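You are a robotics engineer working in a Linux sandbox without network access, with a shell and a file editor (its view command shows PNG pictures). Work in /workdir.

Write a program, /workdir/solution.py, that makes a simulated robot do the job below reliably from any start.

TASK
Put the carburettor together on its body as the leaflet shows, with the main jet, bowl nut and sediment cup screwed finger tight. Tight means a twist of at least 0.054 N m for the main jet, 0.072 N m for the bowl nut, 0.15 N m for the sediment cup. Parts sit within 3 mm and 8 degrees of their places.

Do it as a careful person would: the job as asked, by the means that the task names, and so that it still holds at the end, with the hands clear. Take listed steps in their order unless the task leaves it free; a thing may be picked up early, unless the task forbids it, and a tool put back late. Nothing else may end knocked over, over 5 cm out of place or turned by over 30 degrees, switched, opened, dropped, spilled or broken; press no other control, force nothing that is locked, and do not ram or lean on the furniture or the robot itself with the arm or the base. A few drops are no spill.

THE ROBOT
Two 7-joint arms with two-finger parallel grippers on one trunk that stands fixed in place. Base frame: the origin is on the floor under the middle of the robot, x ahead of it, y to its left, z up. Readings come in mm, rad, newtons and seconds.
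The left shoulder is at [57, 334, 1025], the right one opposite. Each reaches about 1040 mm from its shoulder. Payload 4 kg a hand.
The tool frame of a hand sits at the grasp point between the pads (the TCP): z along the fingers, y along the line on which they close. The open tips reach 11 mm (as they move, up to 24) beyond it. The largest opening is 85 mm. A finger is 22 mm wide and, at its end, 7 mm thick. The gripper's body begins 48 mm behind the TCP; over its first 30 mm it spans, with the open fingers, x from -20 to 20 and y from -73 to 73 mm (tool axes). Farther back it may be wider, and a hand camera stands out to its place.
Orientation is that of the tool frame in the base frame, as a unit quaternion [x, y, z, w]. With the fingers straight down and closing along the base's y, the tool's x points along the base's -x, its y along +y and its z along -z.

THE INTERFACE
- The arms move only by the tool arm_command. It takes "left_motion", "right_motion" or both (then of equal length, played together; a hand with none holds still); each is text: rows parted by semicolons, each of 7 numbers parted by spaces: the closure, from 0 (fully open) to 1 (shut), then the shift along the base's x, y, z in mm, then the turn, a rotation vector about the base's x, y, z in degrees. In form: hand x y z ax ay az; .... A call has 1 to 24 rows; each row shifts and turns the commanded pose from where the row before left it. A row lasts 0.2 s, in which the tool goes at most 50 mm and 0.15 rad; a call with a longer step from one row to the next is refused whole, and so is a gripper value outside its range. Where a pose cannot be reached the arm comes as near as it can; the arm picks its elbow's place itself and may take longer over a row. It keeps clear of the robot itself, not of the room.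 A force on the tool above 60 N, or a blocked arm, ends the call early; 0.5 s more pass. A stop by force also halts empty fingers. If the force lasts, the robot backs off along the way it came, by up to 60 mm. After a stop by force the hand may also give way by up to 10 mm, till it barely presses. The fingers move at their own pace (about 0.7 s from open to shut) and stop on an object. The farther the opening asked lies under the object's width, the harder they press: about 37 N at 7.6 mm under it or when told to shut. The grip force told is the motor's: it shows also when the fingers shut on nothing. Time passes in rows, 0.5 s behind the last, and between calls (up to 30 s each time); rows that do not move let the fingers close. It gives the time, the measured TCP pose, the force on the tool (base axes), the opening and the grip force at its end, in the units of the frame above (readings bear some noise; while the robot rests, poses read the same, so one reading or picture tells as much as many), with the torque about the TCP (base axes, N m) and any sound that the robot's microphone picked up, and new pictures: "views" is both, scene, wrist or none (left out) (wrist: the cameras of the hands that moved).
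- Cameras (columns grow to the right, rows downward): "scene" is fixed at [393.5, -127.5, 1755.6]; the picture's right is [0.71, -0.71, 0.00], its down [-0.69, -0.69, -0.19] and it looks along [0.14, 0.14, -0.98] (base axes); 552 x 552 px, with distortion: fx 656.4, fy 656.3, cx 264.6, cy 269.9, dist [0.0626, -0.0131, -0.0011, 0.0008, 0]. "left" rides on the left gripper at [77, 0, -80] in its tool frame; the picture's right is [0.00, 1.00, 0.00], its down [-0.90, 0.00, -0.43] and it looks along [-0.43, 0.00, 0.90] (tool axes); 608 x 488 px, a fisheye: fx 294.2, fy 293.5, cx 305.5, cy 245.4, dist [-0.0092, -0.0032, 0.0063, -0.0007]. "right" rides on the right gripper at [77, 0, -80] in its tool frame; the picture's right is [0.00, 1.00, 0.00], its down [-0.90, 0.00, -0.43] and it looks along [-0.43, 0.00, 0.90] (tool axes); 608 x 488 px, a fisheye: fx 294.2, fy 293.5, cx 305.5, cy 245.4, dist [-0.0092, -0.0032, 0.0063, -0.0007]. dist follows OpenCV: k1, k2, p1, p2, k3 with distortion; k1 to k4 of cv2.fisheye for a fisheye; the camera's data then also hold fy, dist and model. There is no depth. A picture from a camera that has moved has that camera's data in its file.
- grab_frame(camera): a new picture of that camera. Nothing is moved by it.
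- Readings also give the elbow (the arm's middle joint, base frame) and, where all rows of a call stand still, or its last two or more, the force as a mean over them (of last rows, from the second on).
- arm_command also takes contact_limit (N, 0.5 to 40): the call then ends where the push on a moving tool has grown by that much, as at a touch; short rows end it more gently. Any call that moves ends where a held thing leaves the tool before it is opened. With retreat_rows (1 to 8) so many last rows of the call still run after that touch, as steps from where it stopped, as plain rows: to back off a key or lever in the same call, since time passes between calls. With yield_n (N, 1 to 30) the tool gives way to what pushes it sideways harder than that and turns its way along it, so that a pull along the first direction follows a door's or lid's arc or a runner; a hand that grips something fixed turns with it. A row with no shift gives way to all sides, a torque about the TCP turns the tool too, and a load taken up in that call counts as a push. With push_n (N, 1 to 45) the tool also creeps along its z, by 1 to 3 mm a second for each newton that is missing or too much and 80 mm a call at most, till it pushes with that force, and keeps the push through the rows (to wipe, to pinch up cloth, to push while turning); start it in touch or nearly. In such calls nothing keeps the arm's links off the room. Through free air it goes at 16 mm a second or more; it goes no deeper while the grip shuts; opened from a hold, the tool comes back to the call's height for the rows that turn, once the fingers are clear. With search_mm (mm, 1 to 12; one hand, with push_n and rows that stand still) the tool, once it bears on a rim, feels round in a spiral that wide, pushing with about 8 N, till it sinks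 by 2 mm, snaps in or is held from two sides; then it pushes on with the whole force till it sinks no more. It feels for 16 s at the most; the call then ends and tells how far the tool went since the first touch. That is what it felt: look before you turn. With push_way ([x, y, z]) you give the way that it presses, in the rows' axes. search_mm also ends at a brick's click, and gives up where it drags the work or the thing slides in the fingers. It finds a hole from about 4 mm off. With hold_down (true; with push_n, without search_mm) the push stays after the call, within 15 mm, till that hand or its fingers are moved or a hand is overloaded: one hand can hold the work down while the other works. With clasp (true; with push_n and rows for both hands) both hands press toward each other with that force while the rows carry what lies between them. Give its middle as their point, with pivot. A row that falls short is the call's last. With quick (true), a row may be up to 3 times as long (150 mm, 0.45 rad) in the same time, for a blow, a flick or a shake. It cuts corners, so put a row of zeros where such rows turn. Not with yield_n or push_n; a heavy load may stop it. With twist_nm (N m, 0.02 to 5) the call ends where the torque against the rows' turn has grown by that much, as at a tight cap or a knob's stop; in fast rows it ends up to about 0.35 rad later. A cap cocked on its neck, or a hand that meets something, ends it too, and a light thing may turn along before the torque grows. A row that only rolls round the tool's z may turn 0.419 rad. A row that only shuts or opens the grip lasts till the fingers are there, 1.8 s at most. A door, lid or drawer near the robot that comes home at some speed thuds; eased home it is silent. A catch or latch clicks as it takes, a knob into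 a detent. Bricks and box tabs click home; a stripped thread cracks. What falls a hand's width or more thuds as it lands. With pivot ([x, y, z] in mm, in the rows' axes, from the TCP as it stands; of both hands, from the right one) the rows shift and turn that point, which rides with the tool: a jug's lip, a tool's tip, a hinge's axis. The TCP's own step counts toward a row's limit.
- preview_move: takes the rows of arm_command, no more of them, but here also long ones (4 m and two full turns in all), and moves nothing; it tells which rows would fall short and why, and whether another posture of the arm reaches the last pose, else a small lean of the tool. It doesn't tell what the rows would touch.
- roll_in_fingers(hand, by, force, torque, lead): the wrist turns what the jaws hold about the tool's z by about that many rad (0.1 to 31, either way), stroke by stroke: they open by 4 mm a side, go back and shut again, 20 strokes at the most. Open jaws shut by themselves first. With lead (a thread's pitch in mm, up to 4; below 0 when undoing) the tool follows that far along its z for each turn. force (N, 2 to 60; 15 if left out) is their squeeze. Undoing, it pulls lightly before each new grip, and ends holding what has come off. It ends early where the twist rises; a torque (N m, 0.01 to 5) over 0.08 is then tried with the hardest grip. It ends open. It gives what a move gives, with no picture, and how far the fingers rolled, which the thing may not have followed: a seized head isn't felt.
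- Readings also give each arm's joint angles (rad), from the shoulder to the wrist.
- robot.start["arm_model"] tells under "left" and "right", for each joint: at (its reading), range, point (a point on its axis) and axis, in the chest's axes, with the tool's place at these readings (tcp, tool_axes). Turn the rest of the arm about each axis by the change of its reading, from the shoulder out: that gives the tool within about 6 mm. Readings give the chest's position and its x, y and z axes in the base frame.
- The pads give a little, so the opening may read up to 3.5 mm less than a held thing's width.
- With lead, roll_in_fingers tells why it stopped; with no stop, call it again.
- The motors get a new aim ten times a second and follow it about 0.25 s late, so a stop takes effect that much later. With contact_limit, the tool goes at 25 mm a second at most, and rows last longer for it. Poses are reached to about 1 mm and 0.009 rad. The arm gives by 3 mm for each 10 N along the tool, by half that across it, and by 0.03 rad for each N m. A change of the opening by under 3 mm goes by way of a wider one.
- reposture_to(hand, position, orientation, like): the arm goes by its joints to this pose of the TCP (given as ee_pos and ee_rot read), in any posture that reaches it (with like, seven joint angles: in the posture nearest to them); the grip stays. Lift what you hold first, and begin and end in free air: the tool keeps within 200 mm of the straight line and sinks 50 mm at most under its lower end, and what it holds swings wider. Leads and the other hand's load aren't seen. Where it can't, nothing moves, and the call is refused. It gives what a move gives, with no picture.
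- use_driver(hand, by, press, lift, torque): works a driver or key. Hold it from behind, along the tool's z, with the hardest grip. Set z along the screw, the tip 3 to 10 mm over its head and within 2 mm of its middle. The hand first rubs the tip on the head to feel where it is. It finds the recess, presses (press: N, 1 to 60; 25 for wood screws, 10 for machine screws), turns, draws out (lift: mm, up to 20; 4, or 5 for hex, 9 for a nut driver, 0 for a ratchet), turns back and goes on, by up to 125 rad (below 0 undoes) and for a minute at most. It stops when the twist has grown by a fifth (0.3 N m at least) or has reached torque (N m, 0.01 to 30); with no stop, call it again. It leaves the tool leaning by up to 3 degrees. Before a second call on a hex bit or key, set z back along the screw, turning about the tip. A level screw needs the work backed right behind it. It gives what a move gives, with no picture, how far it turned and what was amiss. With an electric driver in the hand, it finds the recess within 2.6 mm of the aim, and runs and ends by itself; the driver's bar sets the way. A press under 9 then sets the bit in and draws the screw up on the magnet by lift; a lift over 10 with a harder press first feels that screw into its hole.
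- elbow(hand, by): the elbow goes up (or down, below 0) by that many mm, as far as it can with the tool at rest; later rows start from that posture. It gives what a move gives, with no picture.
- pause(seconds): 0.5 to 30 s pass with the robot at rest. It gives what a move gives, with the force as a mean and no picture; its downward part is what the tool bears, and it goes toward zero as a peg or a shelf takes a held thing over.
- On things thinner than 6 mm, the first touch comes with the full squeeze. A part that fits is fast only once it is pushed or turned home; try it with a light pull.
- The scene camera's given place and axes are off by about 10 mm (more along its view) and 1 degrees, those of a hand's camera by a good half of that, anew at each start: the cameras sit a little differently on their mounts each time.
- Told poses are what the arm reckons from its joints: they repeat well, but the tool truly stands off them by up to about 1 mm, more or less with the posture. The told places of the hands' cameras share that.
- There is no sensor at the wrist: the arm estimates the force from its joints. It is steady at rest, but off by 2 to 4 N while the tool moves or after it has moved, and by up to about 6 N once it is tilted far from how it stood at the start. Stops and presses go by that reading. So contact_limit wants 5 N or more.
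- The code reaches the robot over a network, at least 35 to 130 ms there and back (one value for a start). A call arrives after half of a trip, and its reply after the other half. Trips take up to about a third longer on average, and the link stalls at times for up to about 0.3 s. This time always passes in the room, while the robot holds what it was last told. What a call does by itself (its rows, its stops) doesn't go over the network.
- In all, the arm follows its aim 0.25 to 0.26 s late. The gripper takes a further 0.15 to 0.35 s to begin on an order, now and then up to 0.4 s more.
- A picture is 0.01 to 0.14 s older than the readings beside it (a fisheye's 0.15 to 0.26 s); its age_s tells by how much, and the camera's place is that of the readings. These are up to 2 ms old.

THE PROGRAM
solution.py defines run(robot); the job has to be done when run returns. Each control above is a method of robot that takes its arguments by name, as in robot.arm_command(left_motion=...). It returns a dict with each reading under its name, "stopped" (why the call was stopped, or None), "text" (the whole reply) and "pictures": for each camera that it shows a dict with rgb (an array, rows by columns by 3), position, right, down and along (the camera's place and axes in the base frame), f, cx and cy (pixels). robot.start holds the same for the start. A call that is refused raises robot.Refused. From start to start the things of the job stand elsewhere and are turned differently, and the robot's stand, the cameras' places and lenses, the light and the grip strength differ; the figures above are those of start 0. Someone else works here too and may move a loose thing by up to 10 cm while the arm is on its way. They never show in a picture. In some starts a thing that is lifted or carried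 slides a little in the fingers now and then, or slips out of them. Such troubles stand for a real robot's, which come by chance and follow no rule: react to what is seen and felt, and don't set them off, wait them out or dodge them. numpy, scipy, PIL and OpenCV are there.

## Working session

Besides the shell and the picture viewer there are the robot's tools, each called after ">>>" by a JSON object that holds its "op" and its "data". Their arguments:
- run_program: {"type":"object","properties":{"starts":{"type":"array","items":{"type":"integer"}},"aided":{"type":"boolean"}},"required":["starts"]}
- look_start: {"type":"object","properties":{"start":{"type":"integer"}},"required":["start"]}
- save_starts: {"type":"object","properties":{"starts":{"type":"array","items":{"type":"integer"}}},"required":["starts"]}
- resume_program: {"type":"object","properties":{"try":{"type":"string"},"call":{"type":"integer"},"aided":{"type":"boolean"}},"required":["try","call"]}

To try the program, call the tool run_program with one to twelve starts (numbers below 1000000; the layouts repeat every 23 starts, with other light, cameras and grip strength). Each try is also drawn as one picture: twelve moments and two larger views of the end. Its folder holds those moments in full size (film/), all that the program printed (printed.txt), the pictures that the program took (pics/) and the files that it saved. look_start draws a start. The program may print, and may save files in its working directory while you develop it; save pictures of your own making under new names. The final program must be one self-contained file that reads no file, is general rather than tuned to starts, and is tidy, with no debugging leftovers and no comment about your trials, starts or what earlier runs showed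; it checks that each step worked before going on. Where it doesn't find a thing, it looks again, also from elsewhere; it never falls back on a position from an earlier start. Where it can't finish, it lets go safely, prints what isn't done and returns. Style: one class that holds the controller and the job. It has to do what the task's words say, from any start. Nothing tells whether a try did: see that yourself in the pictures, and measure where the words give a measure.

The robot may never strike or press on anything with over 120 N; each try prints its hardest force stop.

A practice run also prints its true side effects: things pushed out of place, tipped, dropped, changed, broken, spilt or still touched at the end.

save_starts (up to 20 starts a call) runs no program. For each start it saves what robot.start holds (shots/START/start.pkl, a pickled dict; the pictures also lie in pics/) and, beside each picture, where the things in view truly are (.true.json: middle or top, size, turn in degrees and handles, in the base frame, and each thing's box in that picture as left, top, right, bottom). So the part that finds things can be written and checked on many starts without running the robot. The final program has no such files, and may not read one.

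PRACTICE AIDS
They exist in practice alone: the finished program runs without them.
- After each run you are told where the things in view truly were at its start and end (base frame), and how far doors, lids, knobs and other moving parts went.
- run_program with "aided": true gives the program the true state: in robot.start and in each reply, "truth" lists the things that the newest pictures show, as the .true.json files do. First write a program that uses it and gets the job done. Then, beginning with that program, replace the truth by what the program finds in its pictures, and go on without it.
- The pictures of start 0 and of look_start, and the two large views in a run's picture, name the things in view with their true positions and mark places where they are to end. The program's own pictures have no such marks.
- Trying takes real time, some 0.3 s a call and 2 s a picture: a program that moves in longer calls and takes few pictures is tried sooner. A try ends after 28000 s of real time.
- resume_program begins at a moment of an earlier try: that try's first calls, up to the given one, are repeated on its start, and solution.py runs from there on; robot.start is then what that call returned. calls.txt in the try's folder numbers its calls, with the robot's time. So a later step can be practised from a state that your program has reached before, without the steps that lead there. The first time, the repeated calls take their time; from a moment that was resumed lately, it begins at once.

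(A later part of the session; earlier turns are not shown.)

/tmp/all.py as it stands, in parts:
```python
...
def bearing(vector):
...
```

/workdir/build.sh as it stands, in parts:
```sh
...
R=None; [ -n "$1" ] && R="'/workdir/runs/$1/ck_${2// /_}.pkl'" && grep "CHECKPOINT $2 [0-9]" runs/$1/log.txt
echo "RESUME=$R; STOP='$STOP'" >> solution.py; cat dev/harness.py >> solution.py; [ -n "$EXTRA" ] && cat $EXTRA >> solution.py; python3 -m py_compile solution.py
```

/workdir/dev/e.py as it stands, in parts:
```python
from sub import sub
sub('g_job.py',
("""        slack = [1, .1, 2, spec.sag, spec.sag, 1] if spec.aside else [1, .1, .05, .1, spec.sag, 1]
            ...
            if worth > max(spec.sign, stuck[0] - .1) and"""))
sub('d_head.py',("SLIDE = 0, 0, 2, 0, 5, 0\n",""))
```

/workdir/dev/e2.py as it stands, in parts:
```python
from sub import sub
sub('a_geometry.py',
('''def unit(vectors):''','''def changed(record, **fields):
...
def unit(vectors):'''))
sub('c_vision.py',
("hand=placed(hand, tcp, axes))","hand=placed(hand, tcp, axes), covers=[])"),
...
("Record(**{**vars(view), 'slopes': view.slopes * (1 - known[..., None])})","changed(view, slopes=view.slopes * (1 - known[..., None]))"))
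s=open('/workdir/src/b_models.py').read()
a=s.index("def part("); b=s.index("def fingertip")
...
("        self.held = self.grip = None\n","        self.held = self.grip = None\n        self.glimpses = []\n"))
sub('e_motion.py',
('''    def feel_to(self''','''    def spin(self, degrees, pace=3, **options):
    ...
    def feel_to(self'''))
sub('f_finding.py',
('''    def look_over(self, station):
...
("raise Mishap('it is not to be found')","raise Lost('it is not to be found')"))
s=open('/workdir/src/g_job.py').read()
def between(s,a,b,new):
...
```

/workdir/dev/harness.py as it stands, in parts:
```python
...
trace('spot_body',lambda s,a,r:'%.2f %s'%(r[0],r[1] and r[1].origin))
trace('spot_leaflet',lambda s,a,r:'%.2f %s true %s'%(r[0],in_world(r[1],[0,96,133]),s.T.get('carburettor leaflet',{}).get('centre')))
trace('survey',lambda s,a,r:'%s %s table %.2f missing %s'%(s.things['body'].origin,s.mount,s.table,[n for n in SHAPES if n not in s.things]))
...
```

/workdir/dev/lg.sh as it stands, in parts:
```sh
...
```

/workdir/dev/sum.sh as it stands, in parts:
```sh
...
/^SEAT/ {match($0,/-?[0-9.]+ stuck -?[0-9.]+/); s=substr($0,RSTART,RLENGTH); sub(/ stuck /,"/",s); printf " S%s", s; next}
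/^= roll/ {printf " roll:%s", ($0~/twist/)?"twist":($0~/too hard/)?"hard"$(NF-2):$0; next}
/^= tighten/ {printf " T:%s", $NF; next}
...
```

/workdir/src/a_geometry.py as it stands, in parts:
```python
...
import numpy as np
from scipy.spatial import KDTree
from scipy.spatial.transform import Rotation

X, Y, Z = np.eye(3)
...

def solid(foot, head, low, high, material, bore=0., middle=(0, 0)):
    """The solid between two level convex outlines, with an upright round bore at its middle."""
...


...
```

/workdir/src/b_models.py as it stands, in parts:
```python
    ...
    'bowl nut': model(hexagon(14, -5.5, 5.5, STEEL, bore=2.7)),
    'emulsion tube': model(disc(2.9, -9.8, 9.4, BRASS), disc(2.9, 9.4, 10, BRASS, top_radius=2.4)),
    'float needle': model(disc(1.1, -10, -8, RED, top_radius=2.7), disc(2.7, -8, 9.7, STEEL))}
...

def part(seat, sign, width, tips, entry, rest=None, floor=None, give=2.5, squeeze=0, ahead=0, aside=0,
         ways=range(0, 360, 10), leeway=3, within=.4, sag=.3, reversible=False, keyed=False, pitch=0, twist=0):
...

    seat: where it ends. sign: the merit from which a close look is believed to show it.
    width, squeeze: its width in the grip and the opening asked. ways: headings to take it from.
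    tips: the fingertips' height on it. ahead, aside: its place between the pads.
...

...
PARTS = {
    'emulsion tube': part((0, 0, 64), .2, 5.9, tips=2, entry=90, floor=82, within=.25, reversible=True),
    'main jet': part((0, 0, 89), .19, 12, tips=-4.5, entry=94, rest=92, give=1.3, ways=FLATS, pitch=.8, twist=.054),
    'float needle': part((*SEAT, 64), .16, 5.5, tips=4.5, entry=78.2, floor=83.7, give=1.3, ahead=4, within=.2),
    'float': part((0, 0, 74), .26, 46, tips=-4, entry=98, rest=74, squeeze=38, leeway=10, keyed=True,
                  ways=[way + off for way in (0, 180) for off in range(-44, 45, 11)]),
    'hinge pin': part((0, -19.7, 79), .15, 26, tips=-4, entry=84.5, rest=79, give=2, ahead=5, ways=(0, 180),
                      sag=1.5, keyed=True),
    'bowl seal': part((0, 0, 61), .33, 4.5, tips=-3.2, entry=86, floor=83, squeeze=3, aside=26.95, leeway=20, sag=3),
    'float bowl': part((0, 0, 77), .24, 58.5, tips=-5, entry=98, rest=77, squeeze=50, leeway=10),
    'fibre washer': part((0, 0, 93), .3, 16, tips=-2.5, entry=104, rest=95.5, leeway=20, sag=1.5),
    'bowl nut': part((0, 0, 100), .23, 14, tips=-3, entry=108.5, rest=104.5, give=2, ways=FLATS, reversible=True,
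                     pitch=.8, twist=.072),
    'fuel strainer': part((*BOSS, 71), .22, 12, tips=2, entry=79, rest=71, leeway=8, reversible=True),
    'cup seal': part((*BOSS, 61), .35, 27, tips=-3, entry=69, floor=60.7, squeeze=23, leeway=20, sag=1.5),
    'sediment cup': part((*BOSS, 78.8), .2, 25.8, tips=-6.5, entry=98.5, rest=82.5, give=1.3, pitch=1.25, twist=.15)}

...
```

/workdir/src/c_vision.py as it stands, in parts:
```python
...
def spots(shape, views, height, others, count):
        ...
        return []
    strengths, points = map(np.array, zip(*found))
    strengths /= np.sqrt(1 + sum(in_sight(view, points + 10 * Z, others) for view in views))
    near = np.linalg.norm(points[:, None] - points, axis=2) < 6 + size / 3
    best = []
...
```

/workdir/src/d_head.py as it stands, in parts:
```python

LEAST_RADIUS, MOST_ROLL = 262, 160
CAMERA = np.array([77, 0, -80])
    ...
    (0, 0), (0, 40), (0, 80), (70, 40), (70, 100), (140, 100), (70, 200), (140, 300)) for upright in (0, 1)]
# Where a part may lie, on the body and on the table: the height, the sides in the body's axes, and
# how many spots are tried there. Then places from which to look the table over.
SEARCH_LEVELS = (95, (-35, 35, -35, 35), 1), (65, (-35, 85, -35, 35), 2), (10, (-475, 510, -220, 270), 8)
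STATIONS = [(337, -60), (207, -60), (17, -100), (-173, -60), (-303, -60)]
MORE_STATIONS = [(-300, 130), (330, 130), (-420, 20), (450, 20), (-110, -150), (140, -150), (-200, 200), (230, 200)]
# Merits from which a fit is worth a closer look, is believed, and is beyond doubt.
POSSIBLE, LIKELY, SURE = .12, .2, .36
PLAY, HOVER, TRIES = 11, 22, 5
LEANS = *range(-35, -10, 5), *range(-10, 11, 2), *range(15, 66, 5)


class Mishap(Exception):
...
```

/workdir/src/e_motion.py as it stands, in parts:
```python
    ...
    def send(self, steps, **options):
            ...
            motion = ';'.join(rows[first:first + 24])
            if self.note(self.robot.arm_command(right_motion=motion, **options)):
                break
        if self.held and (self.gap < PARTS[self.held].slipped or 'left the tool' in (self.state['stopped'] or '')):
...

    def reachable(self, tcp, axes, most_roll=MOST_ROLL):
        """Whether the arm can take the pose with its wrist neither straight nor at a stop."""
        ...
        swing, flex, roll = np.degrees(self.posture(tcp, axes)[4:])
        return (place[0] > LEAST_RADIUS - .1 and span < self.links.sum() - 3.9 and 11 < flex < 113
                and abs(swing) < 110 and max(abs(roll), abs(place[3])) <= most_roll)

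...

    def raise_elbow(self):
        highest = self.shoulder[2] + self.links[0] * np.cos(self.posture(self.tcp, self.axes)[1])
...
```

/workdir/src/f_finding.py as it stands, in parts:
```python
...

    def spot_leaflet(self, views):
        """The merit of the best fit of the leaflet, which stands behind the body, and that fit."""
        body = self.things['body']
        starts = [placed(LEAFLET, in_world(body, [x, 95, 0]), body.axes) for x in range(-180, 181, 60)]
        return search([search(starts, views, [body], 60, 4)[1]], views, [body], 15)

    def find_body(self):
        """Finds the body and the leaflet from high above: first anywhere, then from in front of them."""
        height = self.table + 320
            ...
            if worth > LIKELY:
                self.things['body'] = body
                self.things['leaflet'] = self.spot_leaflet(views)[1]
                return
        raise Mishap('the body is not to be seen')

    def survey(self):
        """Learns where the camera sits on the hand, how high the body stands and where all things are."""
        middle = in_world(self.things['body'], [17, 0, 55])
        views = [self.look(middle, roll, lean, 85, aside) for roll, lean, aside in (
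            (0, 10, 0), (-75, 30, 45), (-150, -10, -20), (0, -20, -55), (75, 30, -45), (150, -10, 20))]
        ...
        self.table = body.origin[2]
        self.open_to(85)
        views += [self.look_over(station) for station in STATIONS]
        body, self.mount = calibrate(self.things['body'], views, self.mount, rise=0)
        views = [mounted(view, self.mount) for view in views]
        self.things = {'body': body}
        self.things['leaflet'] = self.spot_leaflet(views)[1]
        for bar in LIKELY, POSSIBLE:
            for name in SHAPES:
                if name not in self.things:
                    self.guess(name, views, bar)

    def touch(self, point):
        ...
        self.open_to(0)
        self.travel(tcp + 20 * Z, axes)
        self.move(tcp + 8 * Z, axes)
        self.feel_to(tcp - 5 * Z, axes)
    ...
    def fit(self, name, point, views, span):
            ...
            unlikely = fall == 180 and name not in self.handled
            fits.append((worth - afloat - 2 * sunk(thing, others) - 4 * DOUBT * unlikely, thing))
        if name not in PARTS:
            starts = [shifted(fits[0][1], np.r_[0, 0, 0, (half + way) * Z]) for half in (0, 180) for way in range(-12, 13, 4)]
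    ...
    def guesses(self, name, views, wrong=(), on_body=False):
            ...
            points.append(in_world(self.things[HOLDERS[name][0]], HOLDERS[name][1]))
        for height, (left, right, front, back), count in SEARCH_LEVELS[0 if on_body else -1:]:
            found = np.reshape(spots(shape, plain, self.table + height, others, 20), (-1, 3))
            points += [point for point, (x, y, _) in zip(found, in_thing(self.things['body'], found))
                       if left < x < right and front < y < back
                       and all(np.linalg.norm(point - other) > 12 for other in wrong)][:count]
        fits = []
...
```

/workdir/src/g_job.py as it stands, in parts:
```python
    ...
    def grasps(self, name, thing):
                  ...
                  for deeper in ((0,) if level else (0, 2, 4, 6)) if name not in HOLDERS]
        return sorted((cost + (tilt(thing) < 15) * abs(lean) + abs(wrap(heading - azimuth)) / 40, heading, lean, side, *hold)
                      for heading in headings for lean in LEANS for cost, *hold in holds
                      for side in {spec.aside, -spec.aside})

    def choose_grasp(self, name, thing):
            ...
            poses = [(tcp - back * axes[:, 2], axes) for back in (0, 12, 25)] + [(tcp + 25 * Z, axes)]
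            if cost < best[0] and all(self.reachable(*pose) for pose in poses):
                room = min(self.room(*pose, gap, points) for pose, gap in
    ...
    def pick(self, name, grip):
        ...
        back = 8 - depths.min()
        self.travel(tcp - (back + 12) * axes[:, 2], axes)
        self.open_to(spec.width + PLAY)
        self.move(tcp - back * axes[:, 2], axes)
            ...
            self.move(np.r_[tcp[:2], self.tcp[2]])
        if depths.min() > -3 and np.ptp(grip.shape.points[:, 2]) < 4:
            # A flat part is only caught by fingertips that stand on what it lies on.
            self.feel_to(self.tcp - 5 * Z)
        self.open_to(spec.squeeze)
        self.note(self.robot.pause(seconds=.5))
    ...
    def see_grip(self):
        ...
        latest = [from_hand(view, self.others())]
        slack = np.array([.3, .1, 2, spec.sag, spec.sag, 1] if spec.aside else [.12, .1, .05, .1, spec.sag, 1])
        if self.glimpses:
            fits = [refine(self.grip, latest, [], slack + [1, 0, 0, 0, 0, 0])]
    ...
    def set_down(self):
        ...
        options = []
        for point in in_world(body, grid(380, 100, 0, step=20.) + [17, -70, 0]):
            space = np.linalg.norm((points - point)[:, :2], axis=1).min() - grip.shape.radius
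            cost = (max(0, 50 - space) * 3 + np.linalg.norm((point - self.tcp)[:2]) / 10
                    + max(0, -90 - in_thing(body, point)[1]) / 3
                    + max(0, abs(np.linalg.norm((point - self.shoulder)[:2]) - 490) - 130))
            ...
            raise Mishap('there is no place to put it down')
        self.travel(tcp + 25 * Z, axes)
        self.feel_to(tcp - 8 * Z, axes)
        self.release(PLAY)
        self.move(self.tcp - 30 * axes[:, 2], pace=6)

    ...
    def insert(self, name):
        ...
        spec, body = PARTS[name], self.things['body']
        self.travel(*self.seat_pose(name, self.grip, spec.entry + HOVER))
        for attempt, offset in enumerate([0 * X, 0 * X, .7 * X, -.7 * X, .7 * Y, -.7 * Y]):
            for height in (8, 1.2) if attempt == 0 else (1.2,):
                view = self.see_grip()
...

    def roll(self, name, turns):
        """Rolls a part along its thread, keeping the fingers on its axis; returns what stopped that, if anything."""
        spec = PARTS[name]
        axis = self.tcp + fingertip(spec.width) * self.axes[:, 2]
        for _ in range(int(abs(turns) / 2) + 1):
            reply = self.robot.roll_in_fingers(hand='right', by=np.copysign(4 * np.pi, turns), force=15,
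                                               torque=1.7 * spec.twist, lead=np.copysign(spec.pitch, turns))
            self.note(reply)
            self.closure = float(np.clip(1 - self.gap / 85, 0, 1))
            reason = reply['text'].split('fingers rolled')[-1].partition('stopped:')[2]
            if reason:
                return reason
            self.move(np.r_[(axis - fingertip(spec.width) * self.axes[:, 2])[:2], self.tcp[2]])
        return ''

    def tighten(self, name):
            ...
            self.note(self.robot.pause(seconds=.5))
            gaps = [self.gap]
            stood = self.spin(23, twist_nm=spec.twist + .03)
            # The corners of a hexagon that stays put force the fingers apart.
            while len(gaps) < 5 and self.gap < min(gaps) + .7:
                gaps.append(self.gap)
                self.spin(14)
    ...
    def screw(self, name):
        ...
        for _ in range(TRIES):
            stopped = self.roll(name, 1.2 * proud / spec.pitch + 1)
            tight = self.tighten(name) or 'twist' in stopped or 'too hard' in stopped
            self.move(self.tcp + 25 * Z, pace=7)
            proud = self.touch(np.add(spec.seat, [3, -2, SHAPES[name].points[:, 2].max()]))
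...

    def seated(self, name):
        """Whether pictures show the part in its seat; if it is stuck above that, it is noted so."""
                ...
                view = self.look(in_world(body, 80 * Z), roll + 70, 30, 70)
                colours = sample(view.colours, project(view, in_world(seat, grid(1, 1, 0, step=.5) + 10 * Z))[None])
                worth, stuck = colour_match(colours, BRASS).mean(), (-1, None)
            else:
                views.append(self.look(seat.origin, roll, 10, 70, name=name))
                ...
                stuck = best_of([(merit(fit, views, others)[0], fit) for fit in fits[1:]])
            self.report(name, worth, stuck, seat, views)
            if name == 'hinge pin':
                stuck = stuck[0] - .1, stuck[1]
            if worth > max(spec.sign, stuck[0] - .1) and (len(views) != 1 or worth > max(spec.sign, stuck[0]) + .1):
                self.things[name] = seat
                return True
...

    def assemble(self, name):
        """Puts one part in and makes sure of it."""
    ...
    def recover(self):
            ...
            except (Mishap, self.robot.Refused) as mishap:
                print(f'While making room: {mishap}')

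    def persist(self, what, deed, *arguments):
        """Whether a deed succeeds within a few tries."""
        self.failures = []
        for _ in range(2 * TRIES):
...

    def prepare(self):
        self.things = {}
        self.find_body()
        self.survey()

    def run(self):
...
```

```bash
cd /workdir && dev/lg.sh 033_start17 60 135 | head -120
```

```text
 #62 126 9 cl [555.6 162.6 776.2] [55.2 -0.2] F [-1.1 -0.4 1.1] g 16.4 0.0 
 #63 126 1 [554.1 161.7 776.2] [55.2 -0.2] F [-0.7 0.2 1.] g 16.4 0.0 
 #64 128 1 [554.1 161.7 776.1] [55.2 -0.2] F [-2.3 0.4 0.7] g 6.1 20.0 
 #66 131 4 [553.4 161.4 781.8] [55.2 -0.2] F [-1.1 0.4 1.1] g 6.1 19.1 
 #67 132 3 [553.4 161.4 800.6] [55.2 -0.1] F [-1.2 0.2 0.5] g 6.1 19.6 
= see_grip [0.38 0. 26.86] [-0.1 -0.] merit 0.26 tube at [553.5 161.44 773.34] tilt 0 | err [-0.5 -0.6 -0.7] true tilt 1
> insert tube
 #70 137 14 [679.3 -36.3 883.7] [44.8 0.2] F [-2.4 1.1 0.4] g 0.0 17.6 heard: thud | STOP14 the held thing left the tool
tube: it slipped out of the fingers
> recover
 #71 138 1 [679.1 -36.5 882.6] [44.8 0.2] F [-1.5 1.7 0.5] g 4.0 0.0 
 #72 140 5 [679.1 -36.5 913.] [44.8 0.2] F [-0.3 1.2 0.4] g 4.0 0.1 
> seated tube
 #73 142 7 [647. -50.1 879.8] [25.4 30.] F [-1.7 2.4 0.3] g 4.0 0.0 
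SEAT tube -0.60 stuck -1.00 None | true (array([-71.6 , 23.74, -60.46]), 90)
 #76 147 14 [694.1 -67. 879.8] [115.3 30.3] F [-0.2 1.1 2.4] g 4.0 0.0 
SEAT tube -0.58 stuck -1.00 None | true (array([-71.6 , 23.74, -60.46]), 90)
 #79 149 4 [685.5 -70.4 880.6] [100.6 29.7] F [-2.1 2.2 1.8] g 4.0 0.0 
 #80 151 elbow 1 [685.1 -70.2 880.4] [100.6 29.6] F [-2.6 0.9 1.9] g 4.0 0.0 
SEAT tube -0.56 stuck -1.00 None | true (array([-71.6 , 23.74, -60.46]), 90)
 #83 154 1 [685.1 -70.3 880.2] [100.6 29.7] F [-2.4 0.6 1.6] g 60.1 0.0 
 #84 156 8 [679.4 -35.1 844.8] [70. 0.4] F [-1.2 1.4 1.8] g 60.1 0.1 
 #87 161 11 [679.7 -35.7 844.6] [10.6 -0.6] F [-1.8 1.3 1.5] g 60.1 0.0 
= fit -0.22 tube at [683.21 -31.57 802.38] tilt 90 | err [38.2 -63.6 59.4] true tilt 90
 #90 168 6 [655.8 -46.9 887.2] [25.4 10.3] F [-0.8 -0.2 -0.2] g 60.1 0.0 
= fit 0.03 tube at [709.47 -59.45 808.42] tilt 90 | err [64.5 -91.4 65.4] true tilt 90
= fit -0.20 tube at [717.08 -81.38 748.39] tilt 90 | err [72.1 -113.4 5.4] true tilt 90
= fit 0.06 tube at [709.2 -76.39 748.39] tilt 90 | err [64.2 -108.4 5.4] true tilt 90
= fit 0.35 tube at [645.39 32.03 742.34] tilt 90 | err [0.4 0. -0.7] true tilt 90
= fit 0.35 tube at [645.38 32.04 742.34] tilt 90 | err [0.4 0. -0.7] true tilt 90
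= fit 0.04 tube at [838.61 -95.17 742.34] tilt 90 | err [193.6 -127.2 -0.7] true tilt 90
= fit -0.00 tube at [804.33 -70.82 742.34] tilt 90 | err [159.3 -102.8 -0.7] true tilt 90
= fit 0.06 tube at [768.56 -419.61 749.26] tilt 0 | err [123.6 -451.6 6.3] true tilt 90
= fit 0.17 tube at [733.05 -375.75 742.34] tilt 90 | err [88. -407.7 -0.7] true tilt 90
= fit 0.19 tube at [788.78 -104.41 770.68] tilt 90 | err [143.8 -136.4 27.7] true tilt 90
= fit 0.03 tube at [575.71 57.33 761.31] tilt 0 | err [-69.3 25.3 18.3] true tilt 90
 #93 202 11 [645.5 32.7 812.3] [-28.2 -0.] F [-2. 0.2 1.6] g 60.1 0.0 
 #96 208 19 [645.6 44.2 810.9] [91.4 -10.1] F [-1.6 -0.6 1.2] g 60.1 0.0 
= fit 0.32 tube at [645.74 31.9 742.35] tilt 90 | err [0.7 -0.1 -0.6] true tilt 90
= choose_grasp tube cost 62 direct False (array([-7.17, 0. , 25.79]), array([-180., -35.]))
= choose_grasp tube cost 140 direct False (array([5. , -0. , 22.18]), array([-0., 92.]))
> pick tube
 #99 222 24 [582.4 118.8 806.] [-53.5 37.1] F [-1.4 1.8 0.9] g 60.1 0.0 
 #100 223 3 [621.3 64.3 780.1] [-53.8 54.8] F [-0.5 1.6 2.6] g 60.1 0.1 
 #101 226 1 [622. 64.3 780.3] [-53.6 54.8] F [-1.5 0.4 2.] g 16.8 0.1 
 #102 227 1 [628.1 55.5 772.1] [-53.7 54.8] F [-1.9 1.3 2.4] g 16.8 0.0 
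 #105 230 8 cl [634.3 44.9 762.9] [-50.7 55.] F [-1.8 0.8 0.6] g 16.8 0.1 
 #106 231 1 [634.2 45. 763.] [-50.9 55.] F [-2. 0.3 0.2] g 6.1 20.0 
 #108 234 4 [634.1 45.2 768.9] [-50.7 55.1] F [0.3 -0.8 1.5] g 6.1 19.5 
 #109 235 3 [633.9 45.1 787.6] [-50.7 55.1] F [-1.1 0.8 1.6] g 6.1 19.8 
= see_grip [-6.86 0.01 26.] [-32.9 -0.1] merit 0.18 tube at [644.96 31.54 766.66] tilt 90 | err [-0. -0.5 -1.3] true tilt 89
> set_down
 #112 241 24 [383.9 272.3 829.8] [19.6 0.2] F [-1.1 -0.4 0.8] g 0.0 17.2 STOP18 the held thing left the tool
tube: it slipped out of the fingers
> recover
 #113 242 1 [384.2 272.1 829.3] [19.6 0.2] F [-2.2 1.6 -0.3] g 4.0 0.1 
 #114 244 5 [384.1 271.9 859.2] [19.6 0.2] F [-1.2 0. 0.4] g 4.0 0.0 
 #115 245 1 [384.2 271.9 859.] [19.6 0.2] F [0.1 -0.3 0.5] g 60.5 0.1 
 #116 247 3 [377. 270.1 819.6] [17.2 0.2] F [0.2 0.6 1.1] g 60.5 0.1 
 #119 251 14 [378.2 270.4 819.1] [107.2 -0.1] F [-2.8 0.9 -0.2] g 60.5 0.1 
= fit 0.33 tube at [372.91 275.02 742.34] tilt 90 | err [-0.1 0. -0.7] true tilt 90
= choose_grasp tube cost 60 direct False (array([-7.75, -0. , 25.96]), array([-180., -25.]))
= choose_grasp tube cost 71 direct False (array([-0.08, -0. , 25.86]), array([-0., 70.]))
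> pick tube
 #122 258 23 [172.8 345.2 788.5] [27.7 -0.1] F [-2.7 0.2 1.3] g 60.5 0.0 right hand out of reach, approached as far as the arm can: row 12 (row 12: th
 #123 260 1 [172.8 345.2 788.4] [27.7 0.] F [-2.4 0.3 1.2] g 16.8 0.1 
 #124 261 10 [189.7 339.7 787.1] [23.7 6.] F [-2.7 0.6 0.7] g 16.8 0.0 right hand out of reach, approached as far as the arm can: row 2 (row 2: the ar
tube: it has been moved
> recover
 #127 263 1 [189.6 339.6 786.6] [23.7 6.] F [-2. 1.4 0.3] g 20.8 0.1 
 #128 265 5 [186. 338.8 816.9] [23.7 6.] F [-0.9 1.5 0.3] g 20.8 0.0 
 #129 266 1 [186.6 339.1 816.7] [23.8 6.] F [-1.4 1.4 -0.2] g 60.1 0.1 
 #130 268 7 [372.7 274.7 812.3] [17.5 0.2] F [-1.8 1.1 1.1] g 59.6 0.2 
 #133 273 14 [372.2 275. 811.9] [107.7 0.1] F [-1.6 0.9 0.8] g 59.6 0.1 
= fit 0.34 tube at [372.99 274.62 742.34] tilt 90 | err [-0. -0.4 -0.7] true tilt 90
= choose_grasp tube cost 71 direct False (array([-0.08, -0. , 25.86]), array([-0., 70.]))
= choose_grasp tube cost 62 direct False (array([-7.19, -0. , 25.79]), array([-180., -35.]))
> pick tube
```

```bash
cd /workdir && cp -r src old/src_033 && cd dev && cat > e1.py <<'E'
from sub import sub
sub('a_geometry.py',("from scipy.spatial import KDTree\n","from scipy.spatial import KDTree\nfrom scipy.spatial.distance import cdist\n"))
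sub('b_models.py',
("'emulsion tube': model(disc(2.9, -9.8, 9.4, BRASS), disc(2.9, 9.4, 10, BRASS, top_radius=2.4)),",
 "'emulsion tube': model(disc(2.4, -10, -9.4, BRASS, top_radius=2.9), disc(2.9, -9.4, 9.4, BRASS),\n                           disc(2.9, 9.4, 10, BRASS, top_radius=2.4)),"),
("def part(seat, sign, width,","def part(seat, sign, proof, width,"),
("    seat: where it ends. sign: the merit from which a close look is believed to show it.\n",
 "    seat: where it ends. sign, proof: the merits from which pictures show it loose, and in its seat.\n"),
("part((0, 0, 64), .2, 5.9,","part((0, 0, 64), .2, .11, 5.9,"),
("part((0, 0, 89), .19, 12,","part((0, 0, 89), .19, None, 12,"),
("part((*SEAT, 64), .16, 5.5,","part((*SEAT, 64), .16, .16, 5.5,"),
("part((0, 0, 74), .26, 46,","part((0, 0, 74), .26, .38, 46,"),
("part((0, -19.7, 79), .15, 26, tips=-4, entry=84.5, rest=79, give=2,","part((0, -19.7, 79), .15, .15, 26, tips=-4, entry=84.5, rest=79, give=3.6,"),
("part((0, 0, 61), .33, 4.5,","part((0, 0, 61), .33, .44, 4.5,"),
("part((0, 0, 77), .24, 58.5,","part((0, 0, 77), .24, .32, 58.5,"),
("part((0, 0, 93), .3, 16,","part((0, 0, 93), .3, .38, 16,"),
("part((0, 0, 100), .23, 14,","part((0, 0, 100), .23, None, 14,"),
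("part((*BOSS, 71), .22, 12,","part((*BOSS, 71), .22, .26, 12,"),
("part((*BOSS, 61), .35, 27,","part((*BOSS, 61), .35, .35, 27,"),
("part((*BOSS, 78.8), .2, 25.8,","part((*BOSS, 78.8), .2, None, 25.8,"))
sub('c_vision.py',
("    strengths, points = map(np.array, zip(*found))\n","    strengths, points = map(np.array, zip(*sorted(found, key=lambda spot: -spot[0])[:2000]))\n"),
("np.linalg.norm(points[:, None] - points, axis=2) < 6 + size / 3","cdist(points, points) < 6 + size / 3"))
sub('d_head.py',
("LEAST_RADIUS, MOST_ROLL = 262, 160","LEAST_RADIUS, MOST_AZIMUTH, EASY_ROLL, MOST_ROLL = 262, 75, 160, 173"),
("# Where a part may lie, on the body and on the table: the height, the sides in the body's axes, and\n# how many spots are tried there. Then places from which to look the table over.\n",
 "# Where a part may lie, on the body and on the table it is screwed to: the height, the sides in the\n# body's axes, and how many spots are tried there. Then places from which to look the table over.\nTABLE = -471, 506, -199, 282\n"),
("(10, (-475, 510, -220, 270), 8)","(10, np.add(TABLE, [-10, 10, -20, 0]), 8)"),
("STATIONS = [(337, -60), (207, -60), (17, -100), (-173, -60), (-303, -60)]","STATIONS = [(330, 110), (337, -60), (207, -60), (17, -100), (-173, -60), (-303, -60), (-300, 110)]"),
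("[(-300, 130), (330, 130), (-420, 20),","[(-420, 20),"),
("PLAY, HOVER, TRIES = 11, 22, 5\n","PLAY, HOVER, TRIES = 11, 22, 5\n# Where, in the body's axes, a part is tried if it does not go in at once.\nFEELS = np.array([[0, 0, 0], [0, -.6, 0], [0, .6, 0], [0, 0, 0], [.6, 0, 0], [-.6, 0, 0], [0, -1.2, 0], [0, 1.2, 0]])\n"))
sub('e_motion.py',
("            if self.note(self.robot.arm_command(right_motion=motion, **options)):\n",
 "            if self.note(self.robot.arm_command(right_motion=motion, **options)) or 'out of reach' in self.state['text']:\n"),
("most_roll=MOST_ROLL):","most_roll=EASY_ROLL):"),
("        return (place[0] > LEAST_RADIUS - .1 and span < self.links.sum() - 3.9 and 11 < flex < 113\n                and abs(swing) < 110 and max(abs(roll), abs(place[3])) <= most_roll)",
 "        return (place[0] > LEAST_RADIUS - .1 and place[1] < MOST_AZIMUTH and span < self.links.sum() - 3.9\n                and 11 < flex < 113 and abs(swing) < 110 and max(abs(roll), abs(place[3])) <= most_roll)"),
("    def raise_elbow(self):",'''    def reach(self, tcp, axes):
        """Goes to a pose in free air and makes sure that it has got there."""
        self.travel(tcp, axes)
        if np.linalg.norm(tcp - self.tcp) > 8 or np.linalg.norm(turn_between(self.axes, axes)) > 5:
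            raise Mishap('the arm did not get there')

    def raise_elbow(self):'''))
sub('f_finding.py',
('''    def spot_leaflet(self, views):
        """The merit of the best fit of the leaflet, which stands behind the body, and that fit."""
        body = self.things['body']
        starts = [placed(LEAFLET, in_world(body, [x, 95, 0]), body.axes) for x in range(-180, 181, 60)]
        return search([search(starts, views, [body], 60, 4)[1]], views, [body], 15)
''','''    def fit_leaflet(self, starts, views, span):
        starts = [resting(LEAFLET, start.origin, self.table, start.axes) for start in starts]
        self.things['leaflet'] = search(starts, views, [self.things['body']], span, 4)[1]
'''),
('''        """Finds the body and the leaflet from high above: first anywhere, then from in front of them."""''',
 '''        """Finds the body and the leaflet behind it from high above; returns the views that show them."""'''),
('''                self.things['body'] = body
                self.things['leaflet'] = self.spot_leaflet(views)[1]
                return
''','''                self.things = {'body': body}
                starts = [shifted(body, np.r_[x, 95, 0, 0, 0, 0], body.axes) for x in range(-180, 181, 60)]
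                self.fit_leaflet(starts, views, 60)
                self.fit_leaflet([self.things['leaflet']], views, 15)
                return views
'''),
('''        middle = in_world(self.things['body'], [17, 0, 55])
''','''        overview = self.find_body()
        middle = in_world(self.things['body'], [17, 0, 55])
'''),
('''        self.open_to(85)
        views +=''','''        self.fit_leaflet([self.things['leaflet']], [mounted(view, mount) for view in overview], 20)
        self.open_to(85)
        views +='''),
('''        body, self.mount = calibrate(self.things['body'], views, self.mount, rise=0)
''','''        self.things['body'], self.mount = calibrate(body, views, mount, rise=0)
'''),
('''        self.things = {'body': body}
        self.things['leaflet'] = self.spot_leaflet(views)[1]
        for bar''','''        self.fit_leaflet([self.things['leaflet']], views, 6)
        for bar'''),
("        self.travel(tcp + 20 * Z, axes)\n","        self.reach(tcp + 20 * Z, axes)\n"),
("            fits.append((worth - afloat - 2 * sunk(thing, others) - 4 * DOUBT * unlikely, thing))\n",
 "            beyond = not between(TABLE, in_thing(self.things['body'], thing.origin))\n            fits.append((worth - afloat - beyond - 2 * sunk(thing, others) - 4 * DOUBT * unlikely, thing))\n"),
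('''        for height, (left, right, front, back), count in SEARCH_LEVELS[0 if on_body else -1:]:
            found = np.reshape(spots(shape, plain, self.table + height, others, 20), (-1, 3))
            points += [point for point, (x, y, _) in zip(found, in_thing(self.things['body'], found))
                       if left < x < right and front < y < back
''','''        for height, sides, count in SEARCH_LEVELS[0 if on_body else -1:]:
            points += [point for point in spots(shape, plain, self.table + height, others, 20)
                       if between(sides, in_thing(self.things['body'], point))
'''))
sub('a_geometry.py',("def solid(foot,",'''def between(sides, point):
    left, right, front, back = sides
    return left < point[0] < right and front < point[1] < back


def solid(foot,'''))
sub('g_job.py',
("        return sorted((cost + (tilt(thing) < 15) * abs(lean) + abs(wrap(heading - azimuth)) / 40, heading, lean, side, *hold)\n                      for heading in headings for lean in LEANS for cost, *hold in holds\n                      for side in {spec.aside, -spec.aside})",
 "        rolls = abs(wrap(headings - azimuth))\n        return sorted((cost + awkward + (tilt(thing) < 15) * abs(lean), heading, lean, side, *hold)\n                      for heading, awkward in zip(headings, rolls / 40 + (rolls - 150).clip(0) / 2)\n                      for lean in LEANS for cost, *hold in holds for side in {spec.aside, -spec.aside})"),
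("all(self.reachable(*pose) for pose in poses):","all(self.reachable(*pose, MOST_ROLL) for pose in poses):"),
("        self.travel(tcp - (back + 12) * axes[:, 2], axes)\n","        self.reach(tcp - (back + 12) * axes[:, 2], axes)\n"),
('''        if depths.min() > -3 and np.ptp(grip.shape.points[:, 2]) < 4:
            # A flat part is only caught by fingertips that stand on what it lies on.
            self.feel_to(self.tcp - 5 * Z)
''','''        if depths.min() > -3 and np.ptp(in_world(thing, thing.shape.points)[:, 2]) < 4:
            # A flat part is only caught by fingertips that stand on what it lies on.
            self.feel_to(self.tcp - 5 * Z)
        elif thing.origin[2] < self.table + 4:
            self.feel_to(self.tcp - 5 * Z)
            thing.origin[2] += np.clip(self.over_table(self.tcp, self.axes, spec.width), -1, 1)
'''),
("        slack = np.array([.3, .1, 2, spec.sag, spec.sag, 1] if spec.aside else [.12, .1, .05, .1, spec.sag, 1])\n",
 "        sag = spec.sag\n        slack = np.array([.3, .1, 2, sag, sag, 1] if spec.aside else [.4 * sag, .1, .05, .1, sag, 3 * sag])\n"),
("grid(380, 100, 0, step=20.) + [17, -70, 0]):","grid(340, 100, 0, step=20.) + [17, -50, 0]):"),
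('''            cost = (max(0, 50 - space) * 3 + np.linalg.norm((point - self.tcp)[:2]) / 10
''','''            cost = (max(0, 40 - space) * 3 + np.linalg.norm((point - self.tcp)[:2]) / 6
                    + 50 * sum(np.linalg.norm(point - place) < 30 for place, _ in self.failures)
'''),
('''        self.travel(tcp + 25 * Z, axes)
        self.feel_to(tcp - 8 * Z, axes)
        self.release(PLAY)
''','''        self.failures.append((point, axes))
        self.reach(tcp + 25 * Z, axes)
        if self.feel_to(tcp - 8 * Z, axes) > 16:
            raise Mishap('it met something over the table')
        self.failures.pop()
        self.release(PLAY)
'''),
('''        self.travel(*self.seat_pose(name, self.grip, spec.entry + HOVER))
        for attempt, offset in enumerate([0 * X, 0 * X, .7 * X, -.7 * X, .7 * Y, -.7 * Y]):
''','''        self.reach(*self.seat_pose(name, self.grip, spec.entry + HOVER))
        for attempt, offset in enumerate(FEELS @ body.axes.T):
'''),
('''    def roll(self, name, turns):
        """Rolls a part along its thread, keeping the fingers on its axis; returns what stopped that, if anything."""
        spec = PARTS[name]
        axis = self.tcp + fingertip(spec.width) * self.axes[:, 2]
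        for _ in range(int(abs(turns) / 2) + 1):
            reply = self.robot.roll_in_fingers(hand='right', by=np.copysign(4 * np.pi, turns), force=15,
                                               torque=1.7 * spec.twist, lead=np.copysign(spec.pitch, turns))
            self.note(reply)
            self.closure = float(np.clip(1 - self.gap / 85, 0, 1))
            reason = reply['text'].split('fingers rolled')[-1].partition('stopped:')[2]
            if reason:
                return reason
            self.move(np.r_[(axis - fingertip(spec.width) * self.axes[:, 2])[:2], self.tcp[2]])
        return ''
''','''    def roll(self, name, depth):
        """Rolls a part so far down its thread, keeping the fingers on it; returns whether the twist stopped that."""
        spec = PARTS[name]
        tips = self.tcp + fingertip(spec.width) * self.axes[:, 2]
        for turns in np.arange(2, 1.2 * depth / spec.pitch + 3, 2):
            self.note(self.robot.roll_in_fingers(hand='right', by=4 * np.pi, force=15, torque=1.7 * spec.twist,
                                                 lead=spec.pitch))
            self.closure = float(np.clip(1 - self.gap / 85, 0, 1))
            reason = self.state['text'].split('fingers rolled')[-1].partition('stopped:')[2]
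            stood = 'twist' in reason or 'too hard' in reason
            down = depth if stood else min(depth, turns * spec.pitch)
            self.move(tips - down * Z - fingertip(spec.width) * self.axes[:, 2])
            if stood:
                return True
        return False
'''),
('''            gaps = [self.gap]
            stood =''','''            gaps = [self.gap]
            if self.gap < spec.slipped:
                self.open_to(spec.width + PLAY)
                break
            stood ='''),
('''            stopped = self.roll(name, 1.2 * proud / spec.pitch + 1)
            tight = self.tighten(name) or 'twist' in stopped or 'too hard' in stopped
''','''            stood = self.roll(name, max(proud, 0))
            tight = self.tighten(name) or stood
'''),
("            self.travel(tcp + 25 * Z, axes)\n            self.feel_to(tcp - (depth","            self.reach(tcp + 25 * Z, axes)\n            self.feel_to(tcp - (depth"),
('''                colours = sample(view.colours, project(view, in_world(seat, grid(1, 1, 0, step=.5) + 10 * Z))[None])
                worth, stuck = colour_match(colours, BRASS).mean(), (-1, None)
''','''                end = project(view, in_world(seat, grid(1, 1, 0, step=.5) + 10 * Z))
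                red, blue, green = np.exp(sample(view.colours, end[None])[0].T)
                worth, stuck = (green * ((red + 1) / 2 - blue)).mean(), (-1, None)
'''),
('''            self.report(name, worth, stuck, seat, views)
            if name == 'hinge pin':
                stuck = stuck[0] - .1, stuck[1]
            if worth > max(spec.sign, stuck[0] - .1) and (len(views) != 1 or worth > max(spec.sign, stuck[0]) + .1):
''','''            self.report(name, worth, stuck, seat, views)
            if worth > max(spec.proof, stuck[0] - .15) + .2 * (len(views) == 1):
'''),
('''    def prepare(self):
        self.things = {}
        self.find_body()
        self.survey()

''',''),
("self.persist('survey', self.prepare)","self.persist('survey', self.survey)"),
('''                print(f'While making room: {mishap}')
''','''                print(f'While making room: {mishap}')
        if self.held:
            self.move(np.r_[self.tcp[:2], self.table], pace=2, contact_limit=6)
            self.release(PLAY)
'''))
E
cat sub.py; python3 e1.py
```

```text
def sub(f,*pairs):
    s=open('/workdir/src/'+f).read()
    for a,b in pairs:
        assert s.count(a)==1,(f,a,s.count(a))
        s=s.replace(a,b)
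    open('/workdir/src/'+f,'w').write(s)
```

```bash
cd /workdir && python3 - <<'E'
s=open('src/g_job.py').read()
a=s.index("    def seated(self, name):"); b=s.index("    def assemble(self, name):")
s=s[:a]+'''    def tube_shows(self):
        """Whether the tube's brass end shows at the bottom of the post's bore."""
        body = self.things['body']
        for roll in 0, 140, 70:
            view = self.look(in_world(body, 80 * Z), roll, 30, 70)
            pixels = project(view, in_world(body, grid(1, 1, 0, step=.5) + 74 * Z))
            red, blue, green = np.exp(sample(view.colours, pixels[None])[0].T)
            if (green * ((red + 1) / 2 - blue)).mean() > PARTS['emulsion tube'].proof:
                return True
        return False

    def shows(self, name, seat):
        """Whether pictures show a part in its seat; if it is stuck above that, it is noted so."""
        others, views = self.others(name), [self.look(seat.origin, -70, 10, 70, name=name)]
        for roll in 70, 0:
            views.append(self.look(seat.origin, roll, 10, 70, name=name))
            fits = [refine(shifted(seat, np.r_[rise * Z, 0, 0, 0]), views, others, slack) for rise, slack in (
                (0, [.5, .5, .3, 1, 1, 2]), (5, [1, 1, 2, 5, 5, 5]), (10, [1, 1, 2, 5, 5, 5]))]
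            worth = merit(fits[0], views, others)[0]
            stuck = best_of([(merit(fit, views, others)[0], fit) for fit in fits[1:]])
            self.report(name, worth, stuck, seat, views)
            if worth > max(PARTS[name].proof, stuck[0] - .15):
                return True
        if stuck[0] > max(LIKELY, worth):
            self.things[name] = stuck[1]
        return False

    def seated(self, name):
        """Looks whether a part is in its seat, and notes it there if so."""
        body = self.things['body']
        seat = placed(SHAPES[name], in_world(body, PARTS[name].seat), body.axes @ turn(-90 * Z))
        there = self.tube_shows() if name == 'emulsion tube' else self.shows(name, seat)
        if there:
            self.things[name] = seat
        return there

'''+s[b:]
open('src/g_job.py','w').write(s)
h=open('dev/harness.py').read()
h=h.replace("trace('spot_leaflet',lambda s,a,r:'%.2f %s true %s'%(r[0],in_world(r[1],[0,96,133]),s.T.get('carburettor leaflet',{}).get('centre')))","trace('fit_leaflet',lambda s,a,r:'%s true %s'%(in_world(s.things['leaflet'],[0,96,133]),s.T.get('carburettor leaflet',{}).get('centre')))\ntrace('tube_shows',lambda s,a,r:'%s'%r)")
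open('dev/harness.py','w').write(h)
d=open('dev/sum.sh').read()
d=d.replace('''/^= roll/ {printf " roll:%s", ($0~/twist/)?"twist":($0~/too hard/)?"hard"$(NF-2):$0; next}''','''/^= roll/ {printf " roll:%s", $NF; next}
/^= tube_shows/ {printf " S%s", $NF; next}''')
open('dev/sum.sh','w').write(d)
E
./build.sh && cat dev/plan.py | head -60; cat dev/t3.py
```

```text
from lib import *
class Fake:
    def __init__(s,k): s.start=pickle.load(open(f'/workdir/shots/{k}/start.pkl','rb'))
ODD={(0,'fuel strainer'):(90,90),(17,'fuel strainer'):(90,90),(9,'float needle'):(90,87),(21,'float needle'):(90,90),(9,'emulsion tube'):(39,52),(11,'emulsion tube'):(90,90),(15,'main jet'):(107,260),(16,'bowl nut'):(90,78)}
def setup(k):
    s=Assembly(Fake(k)); T=starttruth(k); s.things={'body':rough(k)}
    for n,t in T.items():
        if n=='carburettor leaflet': s.things['leaflet']=truthing(t)
        elif n in SHAPES:
            s.things[n]=truthing(t)
            if (k,n) in ODD: f,a=ODD[k,n]; s.things[n].axes=turn((t['yaw']+a)*Z)@turn(f*Y)
            if n in FALLS and (k,n) not in ODD or (k,n) in ODD and ODD[k,n][0]==90: s.things[n]=resting(SHAPES[n],t['centre'],t['foot_top_z'][0] if (k,n) not in ODD else 740,s.things[n].axes)
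    for n,(h,p) in HOLDERS.items():
        if h in s.things: s.things[n]=placed(SHAPES[n],in_world(s.things[h],p),s.things[h].axes@turn(90*Z*(n=='hinge pin')))
    return s
if __name__=='__main__':
  for k in range(int(sys.argv[1]),23,2):
    s=setup(k); o=[]; t0=time.time()
    for n in PARTS:
        if n not in s.things: o.append('?'); continue
        try:
            t=s.things[n]; ends=[t]+[shifted(t,np.r_[0,0,0,180*X],t.axes)]*int(PARTS[n].reversible and tilt(t)>15); (c,g,d),t=min(((s.choose_grasp(n,e),e) for e in ends),key=lambda o:o[0][0])
            if g is None: raise Mishap
            P,R=holding(g,t.origin,t.axes); pl=s.polar(P,R)
            o.append('%s%.0f/%.0f'%('' if d else 'RLUX'[s.landing(g,PARTS[n].width)[0]],pl[4],pl[3]))
        except Mishap: o.append('FAIL')
        s.things.pop(n)
    print('%2d'%k,' '.join('%9s'%x for x in o),'%.0fs'%(time.time()-t0))
# survey detection on stored runs
from lib import *
from plan import Fake
for run in sys.argv[1:]:
    k=int(run.split('start')[1])%23; s=Assembly(Fake(k))
    if run<'029': V,body=get(run,lambda p:p['tag'] in('body','survey')); T=alltruth(V)
    else: V=meta(run,lambda p:'survey' in p['stack']); body=V[-1].things['body']; T=V[-1].p['truth']
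    s.things={'body':body}; s.table=body.origin[2]; t0=time.time()
    w,s.things['leaflet']=s.spot_leaflet(V); o=['%s leaflet %.2f %.0f'%(run,w,np.linalg.norm(in_world(s.things['leaflet'],[0,96,133])-T['carburettor leaflet']['centre']))]
    for bar in LIKELY,POSSIBLE:
        for n in SHAPES:
            if n not in s.things:
                s.guess(n,V,bar)
                if bar==POSSIBLE: o.append('(%s)'%n)
    for n in SHAPES:
        if n not in T: o.append(n+' unseen')
        elif n not in s.things: o.append(n+' MISSING')
        else:
            e=np.linalg.norm((s.things[n].origin-T[n]['centre'])[:2]); tl=tilt(s.things[n])
            if e>3 or abs(tl-T[n]['tilt'])>16: o.append('%s off %.0f tilt %.0f/%.0f'%(n,e,tl,T[n]['tilt']))
    print('; '.join(o),'%.0fs'%(time.time()-t0),flush=True)
```

```bash
cd /workdir/dev && (python3 plan.py 0 > /tmp/p0.txt 2>&1 & python3 plan.py 1 > /tmp/p1.txt 2>&1; wait); sort -n /tmp/p0.txt /tmp/p1.txt | cut -c1-140
cat > t1.py <<'E'
from lib import *
from plan import Fake
for run in sorted(os.listdir('/workdir/runs')):
    if run<'030' or run=='033_start3': continue
    k=int(run.split('start')[1])%23; s=Assembly(Fake(k))
    H=meta(run,lambda p:'find_body' in p['stack'])[-1:]
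    V=meta(run,lambda p:'survey' in p['stack']); body=V[-1].things['body']; T=V[-1].p['truth']['carburettor leaflet']['centre']
    s.things={'body':body,'leaflet':V[0].things['leaflet']}; s.table=body.origin[2]
    e=lambda: np.linalg.norm(in_world(s.things['leaflet'],[0,96,133])-T).round()
    o=[e()]; s.fit_leaflet([s.things['leaflet']],H,20); o+=[e()]; s.fit_leaflet([s.things['leaflet']],V,6); o+=[e()]
    print(run,np.array(o),end='; ',flush=True)
E
python3 t1.py
```

```text
 0       2/2      2/16     0/-39   R25/-26      0/15      0/-5       2/5      0/-5       2/4 R-25/-162       0/3    R15/-3 7s
 1       0/5     0/-19      0/-1    R30/49       0/6     0/-42    R30/-3       0/8      0/21       4/3       0/5    R15/-5 25s
 2      2/-4      2/-7       0/1    R15/13      0/24     0/-31    R15/-2      0/-2    R10/56       6/5       0/5      6/-2 18s
 3      0/-5     0/-51      0/-3    0/-151      0/43       0/6    R15/-3       0/2      0/16      0/-2      0/-1     R8/-2 6s
 4    R-15/3     0/-24       0/5     0/-84      0/57       0/2      0/-1      0/-1   R-20/15      0/-3       0/3       0/4 4s
 5      0/-3   R-8/160      0/-2      0/74      0/14     0/-74    R15/-3       0/8     0/-84       0/4      0/-4     R25/4 24s
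 6    R8/158      0/30       0/2      0/-3     0/-61     0/-70       0/4     0/-60     -2/23       0/5     0/-35      0/-2 24s
 7      0/11      0/58      0/-4    R-20/5   10/-132     0/-65      0/-5       0/2     0/-17      0/-3      0/-4      0/-2 24s
 8       0/0     R0/11      0/-4      2/-9      0/68       0/4       0/5       0/5   R-10/-9    0/-124      0/-0      0/-2 7s
 9    R-4/73     0/-24   R-20/79       2/5     0/-27     0/-50       0/2     0/-15      0/28      0/-5      0/-6      0/-1 45s
10      0/-3     0/-17     R20/3      0/-2     0/-19     0/-37    R30/-2      0/-1      R8/8       0/2      0/-4     R6/-3 29s
11    L2/116      0/40      0/49    R-15/3      0/10     0/-21       0/4     0/-12     0/114      0/49       0/1       0/5 23s
12      0/-3      0/29      0/14    0/-106      0/16       0/5     R20/2       0/7     0/-14       8/0       0/5      0/-4 5s
13      2/52     0/-25      0/-4     0/-16      0/43      0/-3      0/-5      0/-1     0/-11      0/-5      0/-3       0/4 3s
14       0/2       0/1       0/1      0/-1       0/1     6/-25      0/-2     0/-11     0/-24      0/-3      0/-4    R15/-5 12s
15      0/-2     L0/76       0/2    0/-106     0/-72      0/57       0/4     2/-50      0/12     0/-21     2/-24       0/4 22s
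16      0/-1     0/-72       0/2     -6/52     -2/33     0/-27      0/-0      0/-5     L15/8      0/-1      0/-2      0/-6 24s
17       0/0      0/12       0/3    R0/-85       0/4       0/2     4/-34       0/1     0/-11   R50/-99      0/-2     R40/5 44s
18       0/2       0/2      0/-2     0/113      0/13     0/-16       0/4     0/-15      0/-2      0/-0      0/-5       0/3 17s
19       0/5     0/-28     0/118     0/-25     0/-15       0/6       0/2     0/-46      FAIL       0/9     0/-19      0/-2 19s
20      0/-2       0/8   R-20/-0    2/-150      0/37     0/-46      0/-2       0/1     0/-28       0/1      0/-4      0/-1 20s
21     R-6/3       0/2   R-20/66      0/-4     0/-14     0/-68     0/-23      0/-2     0/-16    0/-150       0/0       0/5 25s
22       0/4      0/20       0/4      8/32      0/16     0/-54    R15/-2       0/1   R-6/150       0/3      0/-2       2/0 25sTraceback (most recent call last):
  File "/workdir/dev/t1.py", line 10, in <module>
    o=[e()]; s.fit_leaflet([s.things['leaflet']],H,20); o+=[e()]; s.fit_leaflet([s.things['leaflet']],V,6); o+=[e()]
             ~~~~~~~~~~~~~^^^^^^^^^^^^^^^^^^^^^^^^^^^^
  File "/tmp/all.py", line 909, in fit_leaflet
    self.things['leaflet'] = search(starts, views, [self.things['body']], span, 4)[1]
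                             ~~~~~~^^^^^^^^^^^^^^^^^^^^^^^^^^^^^^^^^^^^^^^^^^^^^^^
  File "/tmp/all.py", line 558, in search
    scale = max(view.focal[0] / np.linalg.norm(view.eye - starts[0].origin) for view in views)
ValueError: max() iterable argument is empty
```

```bash
cd /workdir/dev && sed -i "s/    V=meta(run,lambda p:'survey' in p\['stack'\]);/    if not H: continue\n    V=meta(run,lambda p:'survey' in p['stack']);/" t1.py && python3 t1.py
```

```text
(no output)
```

```bash
cd /workdir/dev && python3 -c "
import pickle
M=pickle.load(open('/workdir/runs/033_start5/meta.pkl','rb'))
print([m['stack'] for m in M[:4]])"
```

```text
['run/persist/persist/prepare', 'run/persist/persist/prepare', 'persist/prepare/survey', 'persist/prepare/survey']
```

```bash
cd /workdir/dev && sed -i "s/'find_body' in p\['stack'\]/p['stack'].endswith('prepare')/" t1.py && python3 t1.py
```

```text
030_start13 [10.  2.  1.]; 030_start4 [ 7. 16. 12.]; 031_start2 [10.  2.  2.]; 031_start7 [15. 15.  9.]; 032_start0 [8. 5. 3.]; 032_start15 [8. 8. 6.]; 032_start16 [11.  3.  2.]; 032_start9 [16.  1.  2.]; 033_start1 [13.  3.  2.]; 033_start10 [6. 2. 1.]; 033_start11 [5. 8. 2.]; 033_start15 [4. 9. 5.]; 033_start17 [12.  2.  2.]; 033_start19 [6. 1. 1.]; 033_start5 [14.  7.  2.]; 033_start6 [10. 17. 11.]; 033_start8 [6. 4. 3.]; 
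```

```bash
cd /workdir/dev && cat > t1.py <<'E'
from lib import *
from plan import Fake
for run in sorted(os.listdir('/workdir/runs')):
    if run<'030' or run=='033_start3': continue
    k=int(run.split('start')[1])%23; s=Assembly(Fake(k))
    H=meta(run,lambda p:p['stack'].endswith('prepare'))[-1:]
    if not H: continue
    V=meta(run,lambda p:'survey' in p['stack']); body=V[-1].things['body']; TT=V[-1].p['truth']['carburettor leaflet']; T=TT['centre']
    s.table=body.origin[2]; L0=V[0].things['leaflet']
    def e():
        L=s.things['leaflet']; return '%s%+.0f'%(((in_world(L,[0,96,133])-T)@body.axes).round().astype(int)[:2],wrap(bearing(L.axes[:,0])-TT['yaw']))
    o=[]
    for first in H,H+V[:6]:
        s.things={'body':body,'leaflet':L0}; o+=[e()] if first is H else ['|']
        s.fit_leaflet([s.things['leaflet']],first,20); o+=[e()]; s.fit_leaflet([s.things['leaflet']],H+V,12); o+=[e()]
    print(run,*o,flush=True)
E
python3 t1.py
```

```text
030_start13 [-1 10]+0 [1 2]+0 [0 1]+0 | [2 1]+0 [0 1]+0
030_start4 [2 7]+0 [-2 15]+0 [-3  4]+1 | [-1  1]+0 [4 2]+0
031_start2 [9 4]+0 [0 2]+0 [0 2]-0 | [-8  1]+0 [0 2]-0
031_start7 [ 6 14]+2 [-4 14]+1 [0 1]+0 | [3 4]+2 [3 4]+2
032_start0 [-3  7]-2 [-1  5]-1 [0 3]-1 | [0 4]-1 [-1  2]-0
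032_start15 [-4  7]-3 [-5  6]-3 [-15   5]-3 | [0 6]-3 [0 6]-2
032_start16 [ 9 -6]-1 [0 3]-1 [0 2]-0 | [1 3]-1 [0 2]-0
032_start9 [14 -7]+0 [-1  1]+0 [0 1]+0 | [1 0]+0 [0 1]+0
033_start1 [11  7]+0 [0 3]-1 [0 2]+0 | [0 1]+0 [-1  1]+0
033_start10 [-1 -6]-0 [0 2]-0 [0 1]-0 | [1 1]-0 [0 1]-0
033_start11 [-3  4]-0 [8 0]-0 [1 1]-1 | [3 1]-0 [1 1]-0
033_start15 [-2  4]-3 [-7  7]-3 [-2  5]-3 | [1 5]-2 [1 5]-2
033_start17 [ 1 12]+0 [0 2]+0 [0 2]+0 | [1 1]+0 [0 2]+0
033_start19 [-4 -4]-0 [-1  0]-0 [-1  1]+0 | [-1  0]-0 [-1  1]+0
033_start5 [13  5]+2 [6 4]+2 [5 3]+2 | [6 7]+2 [7 6]+2
033_start6 [-10   4]-5 [-11  13]-5 [-8  7]-5 | [-6  6]-4 [-5  5]-4
033_start8 [5 3]-0 [2 3]-1 [2 3]-1 | [3 1]+0 [1 2]-0
```

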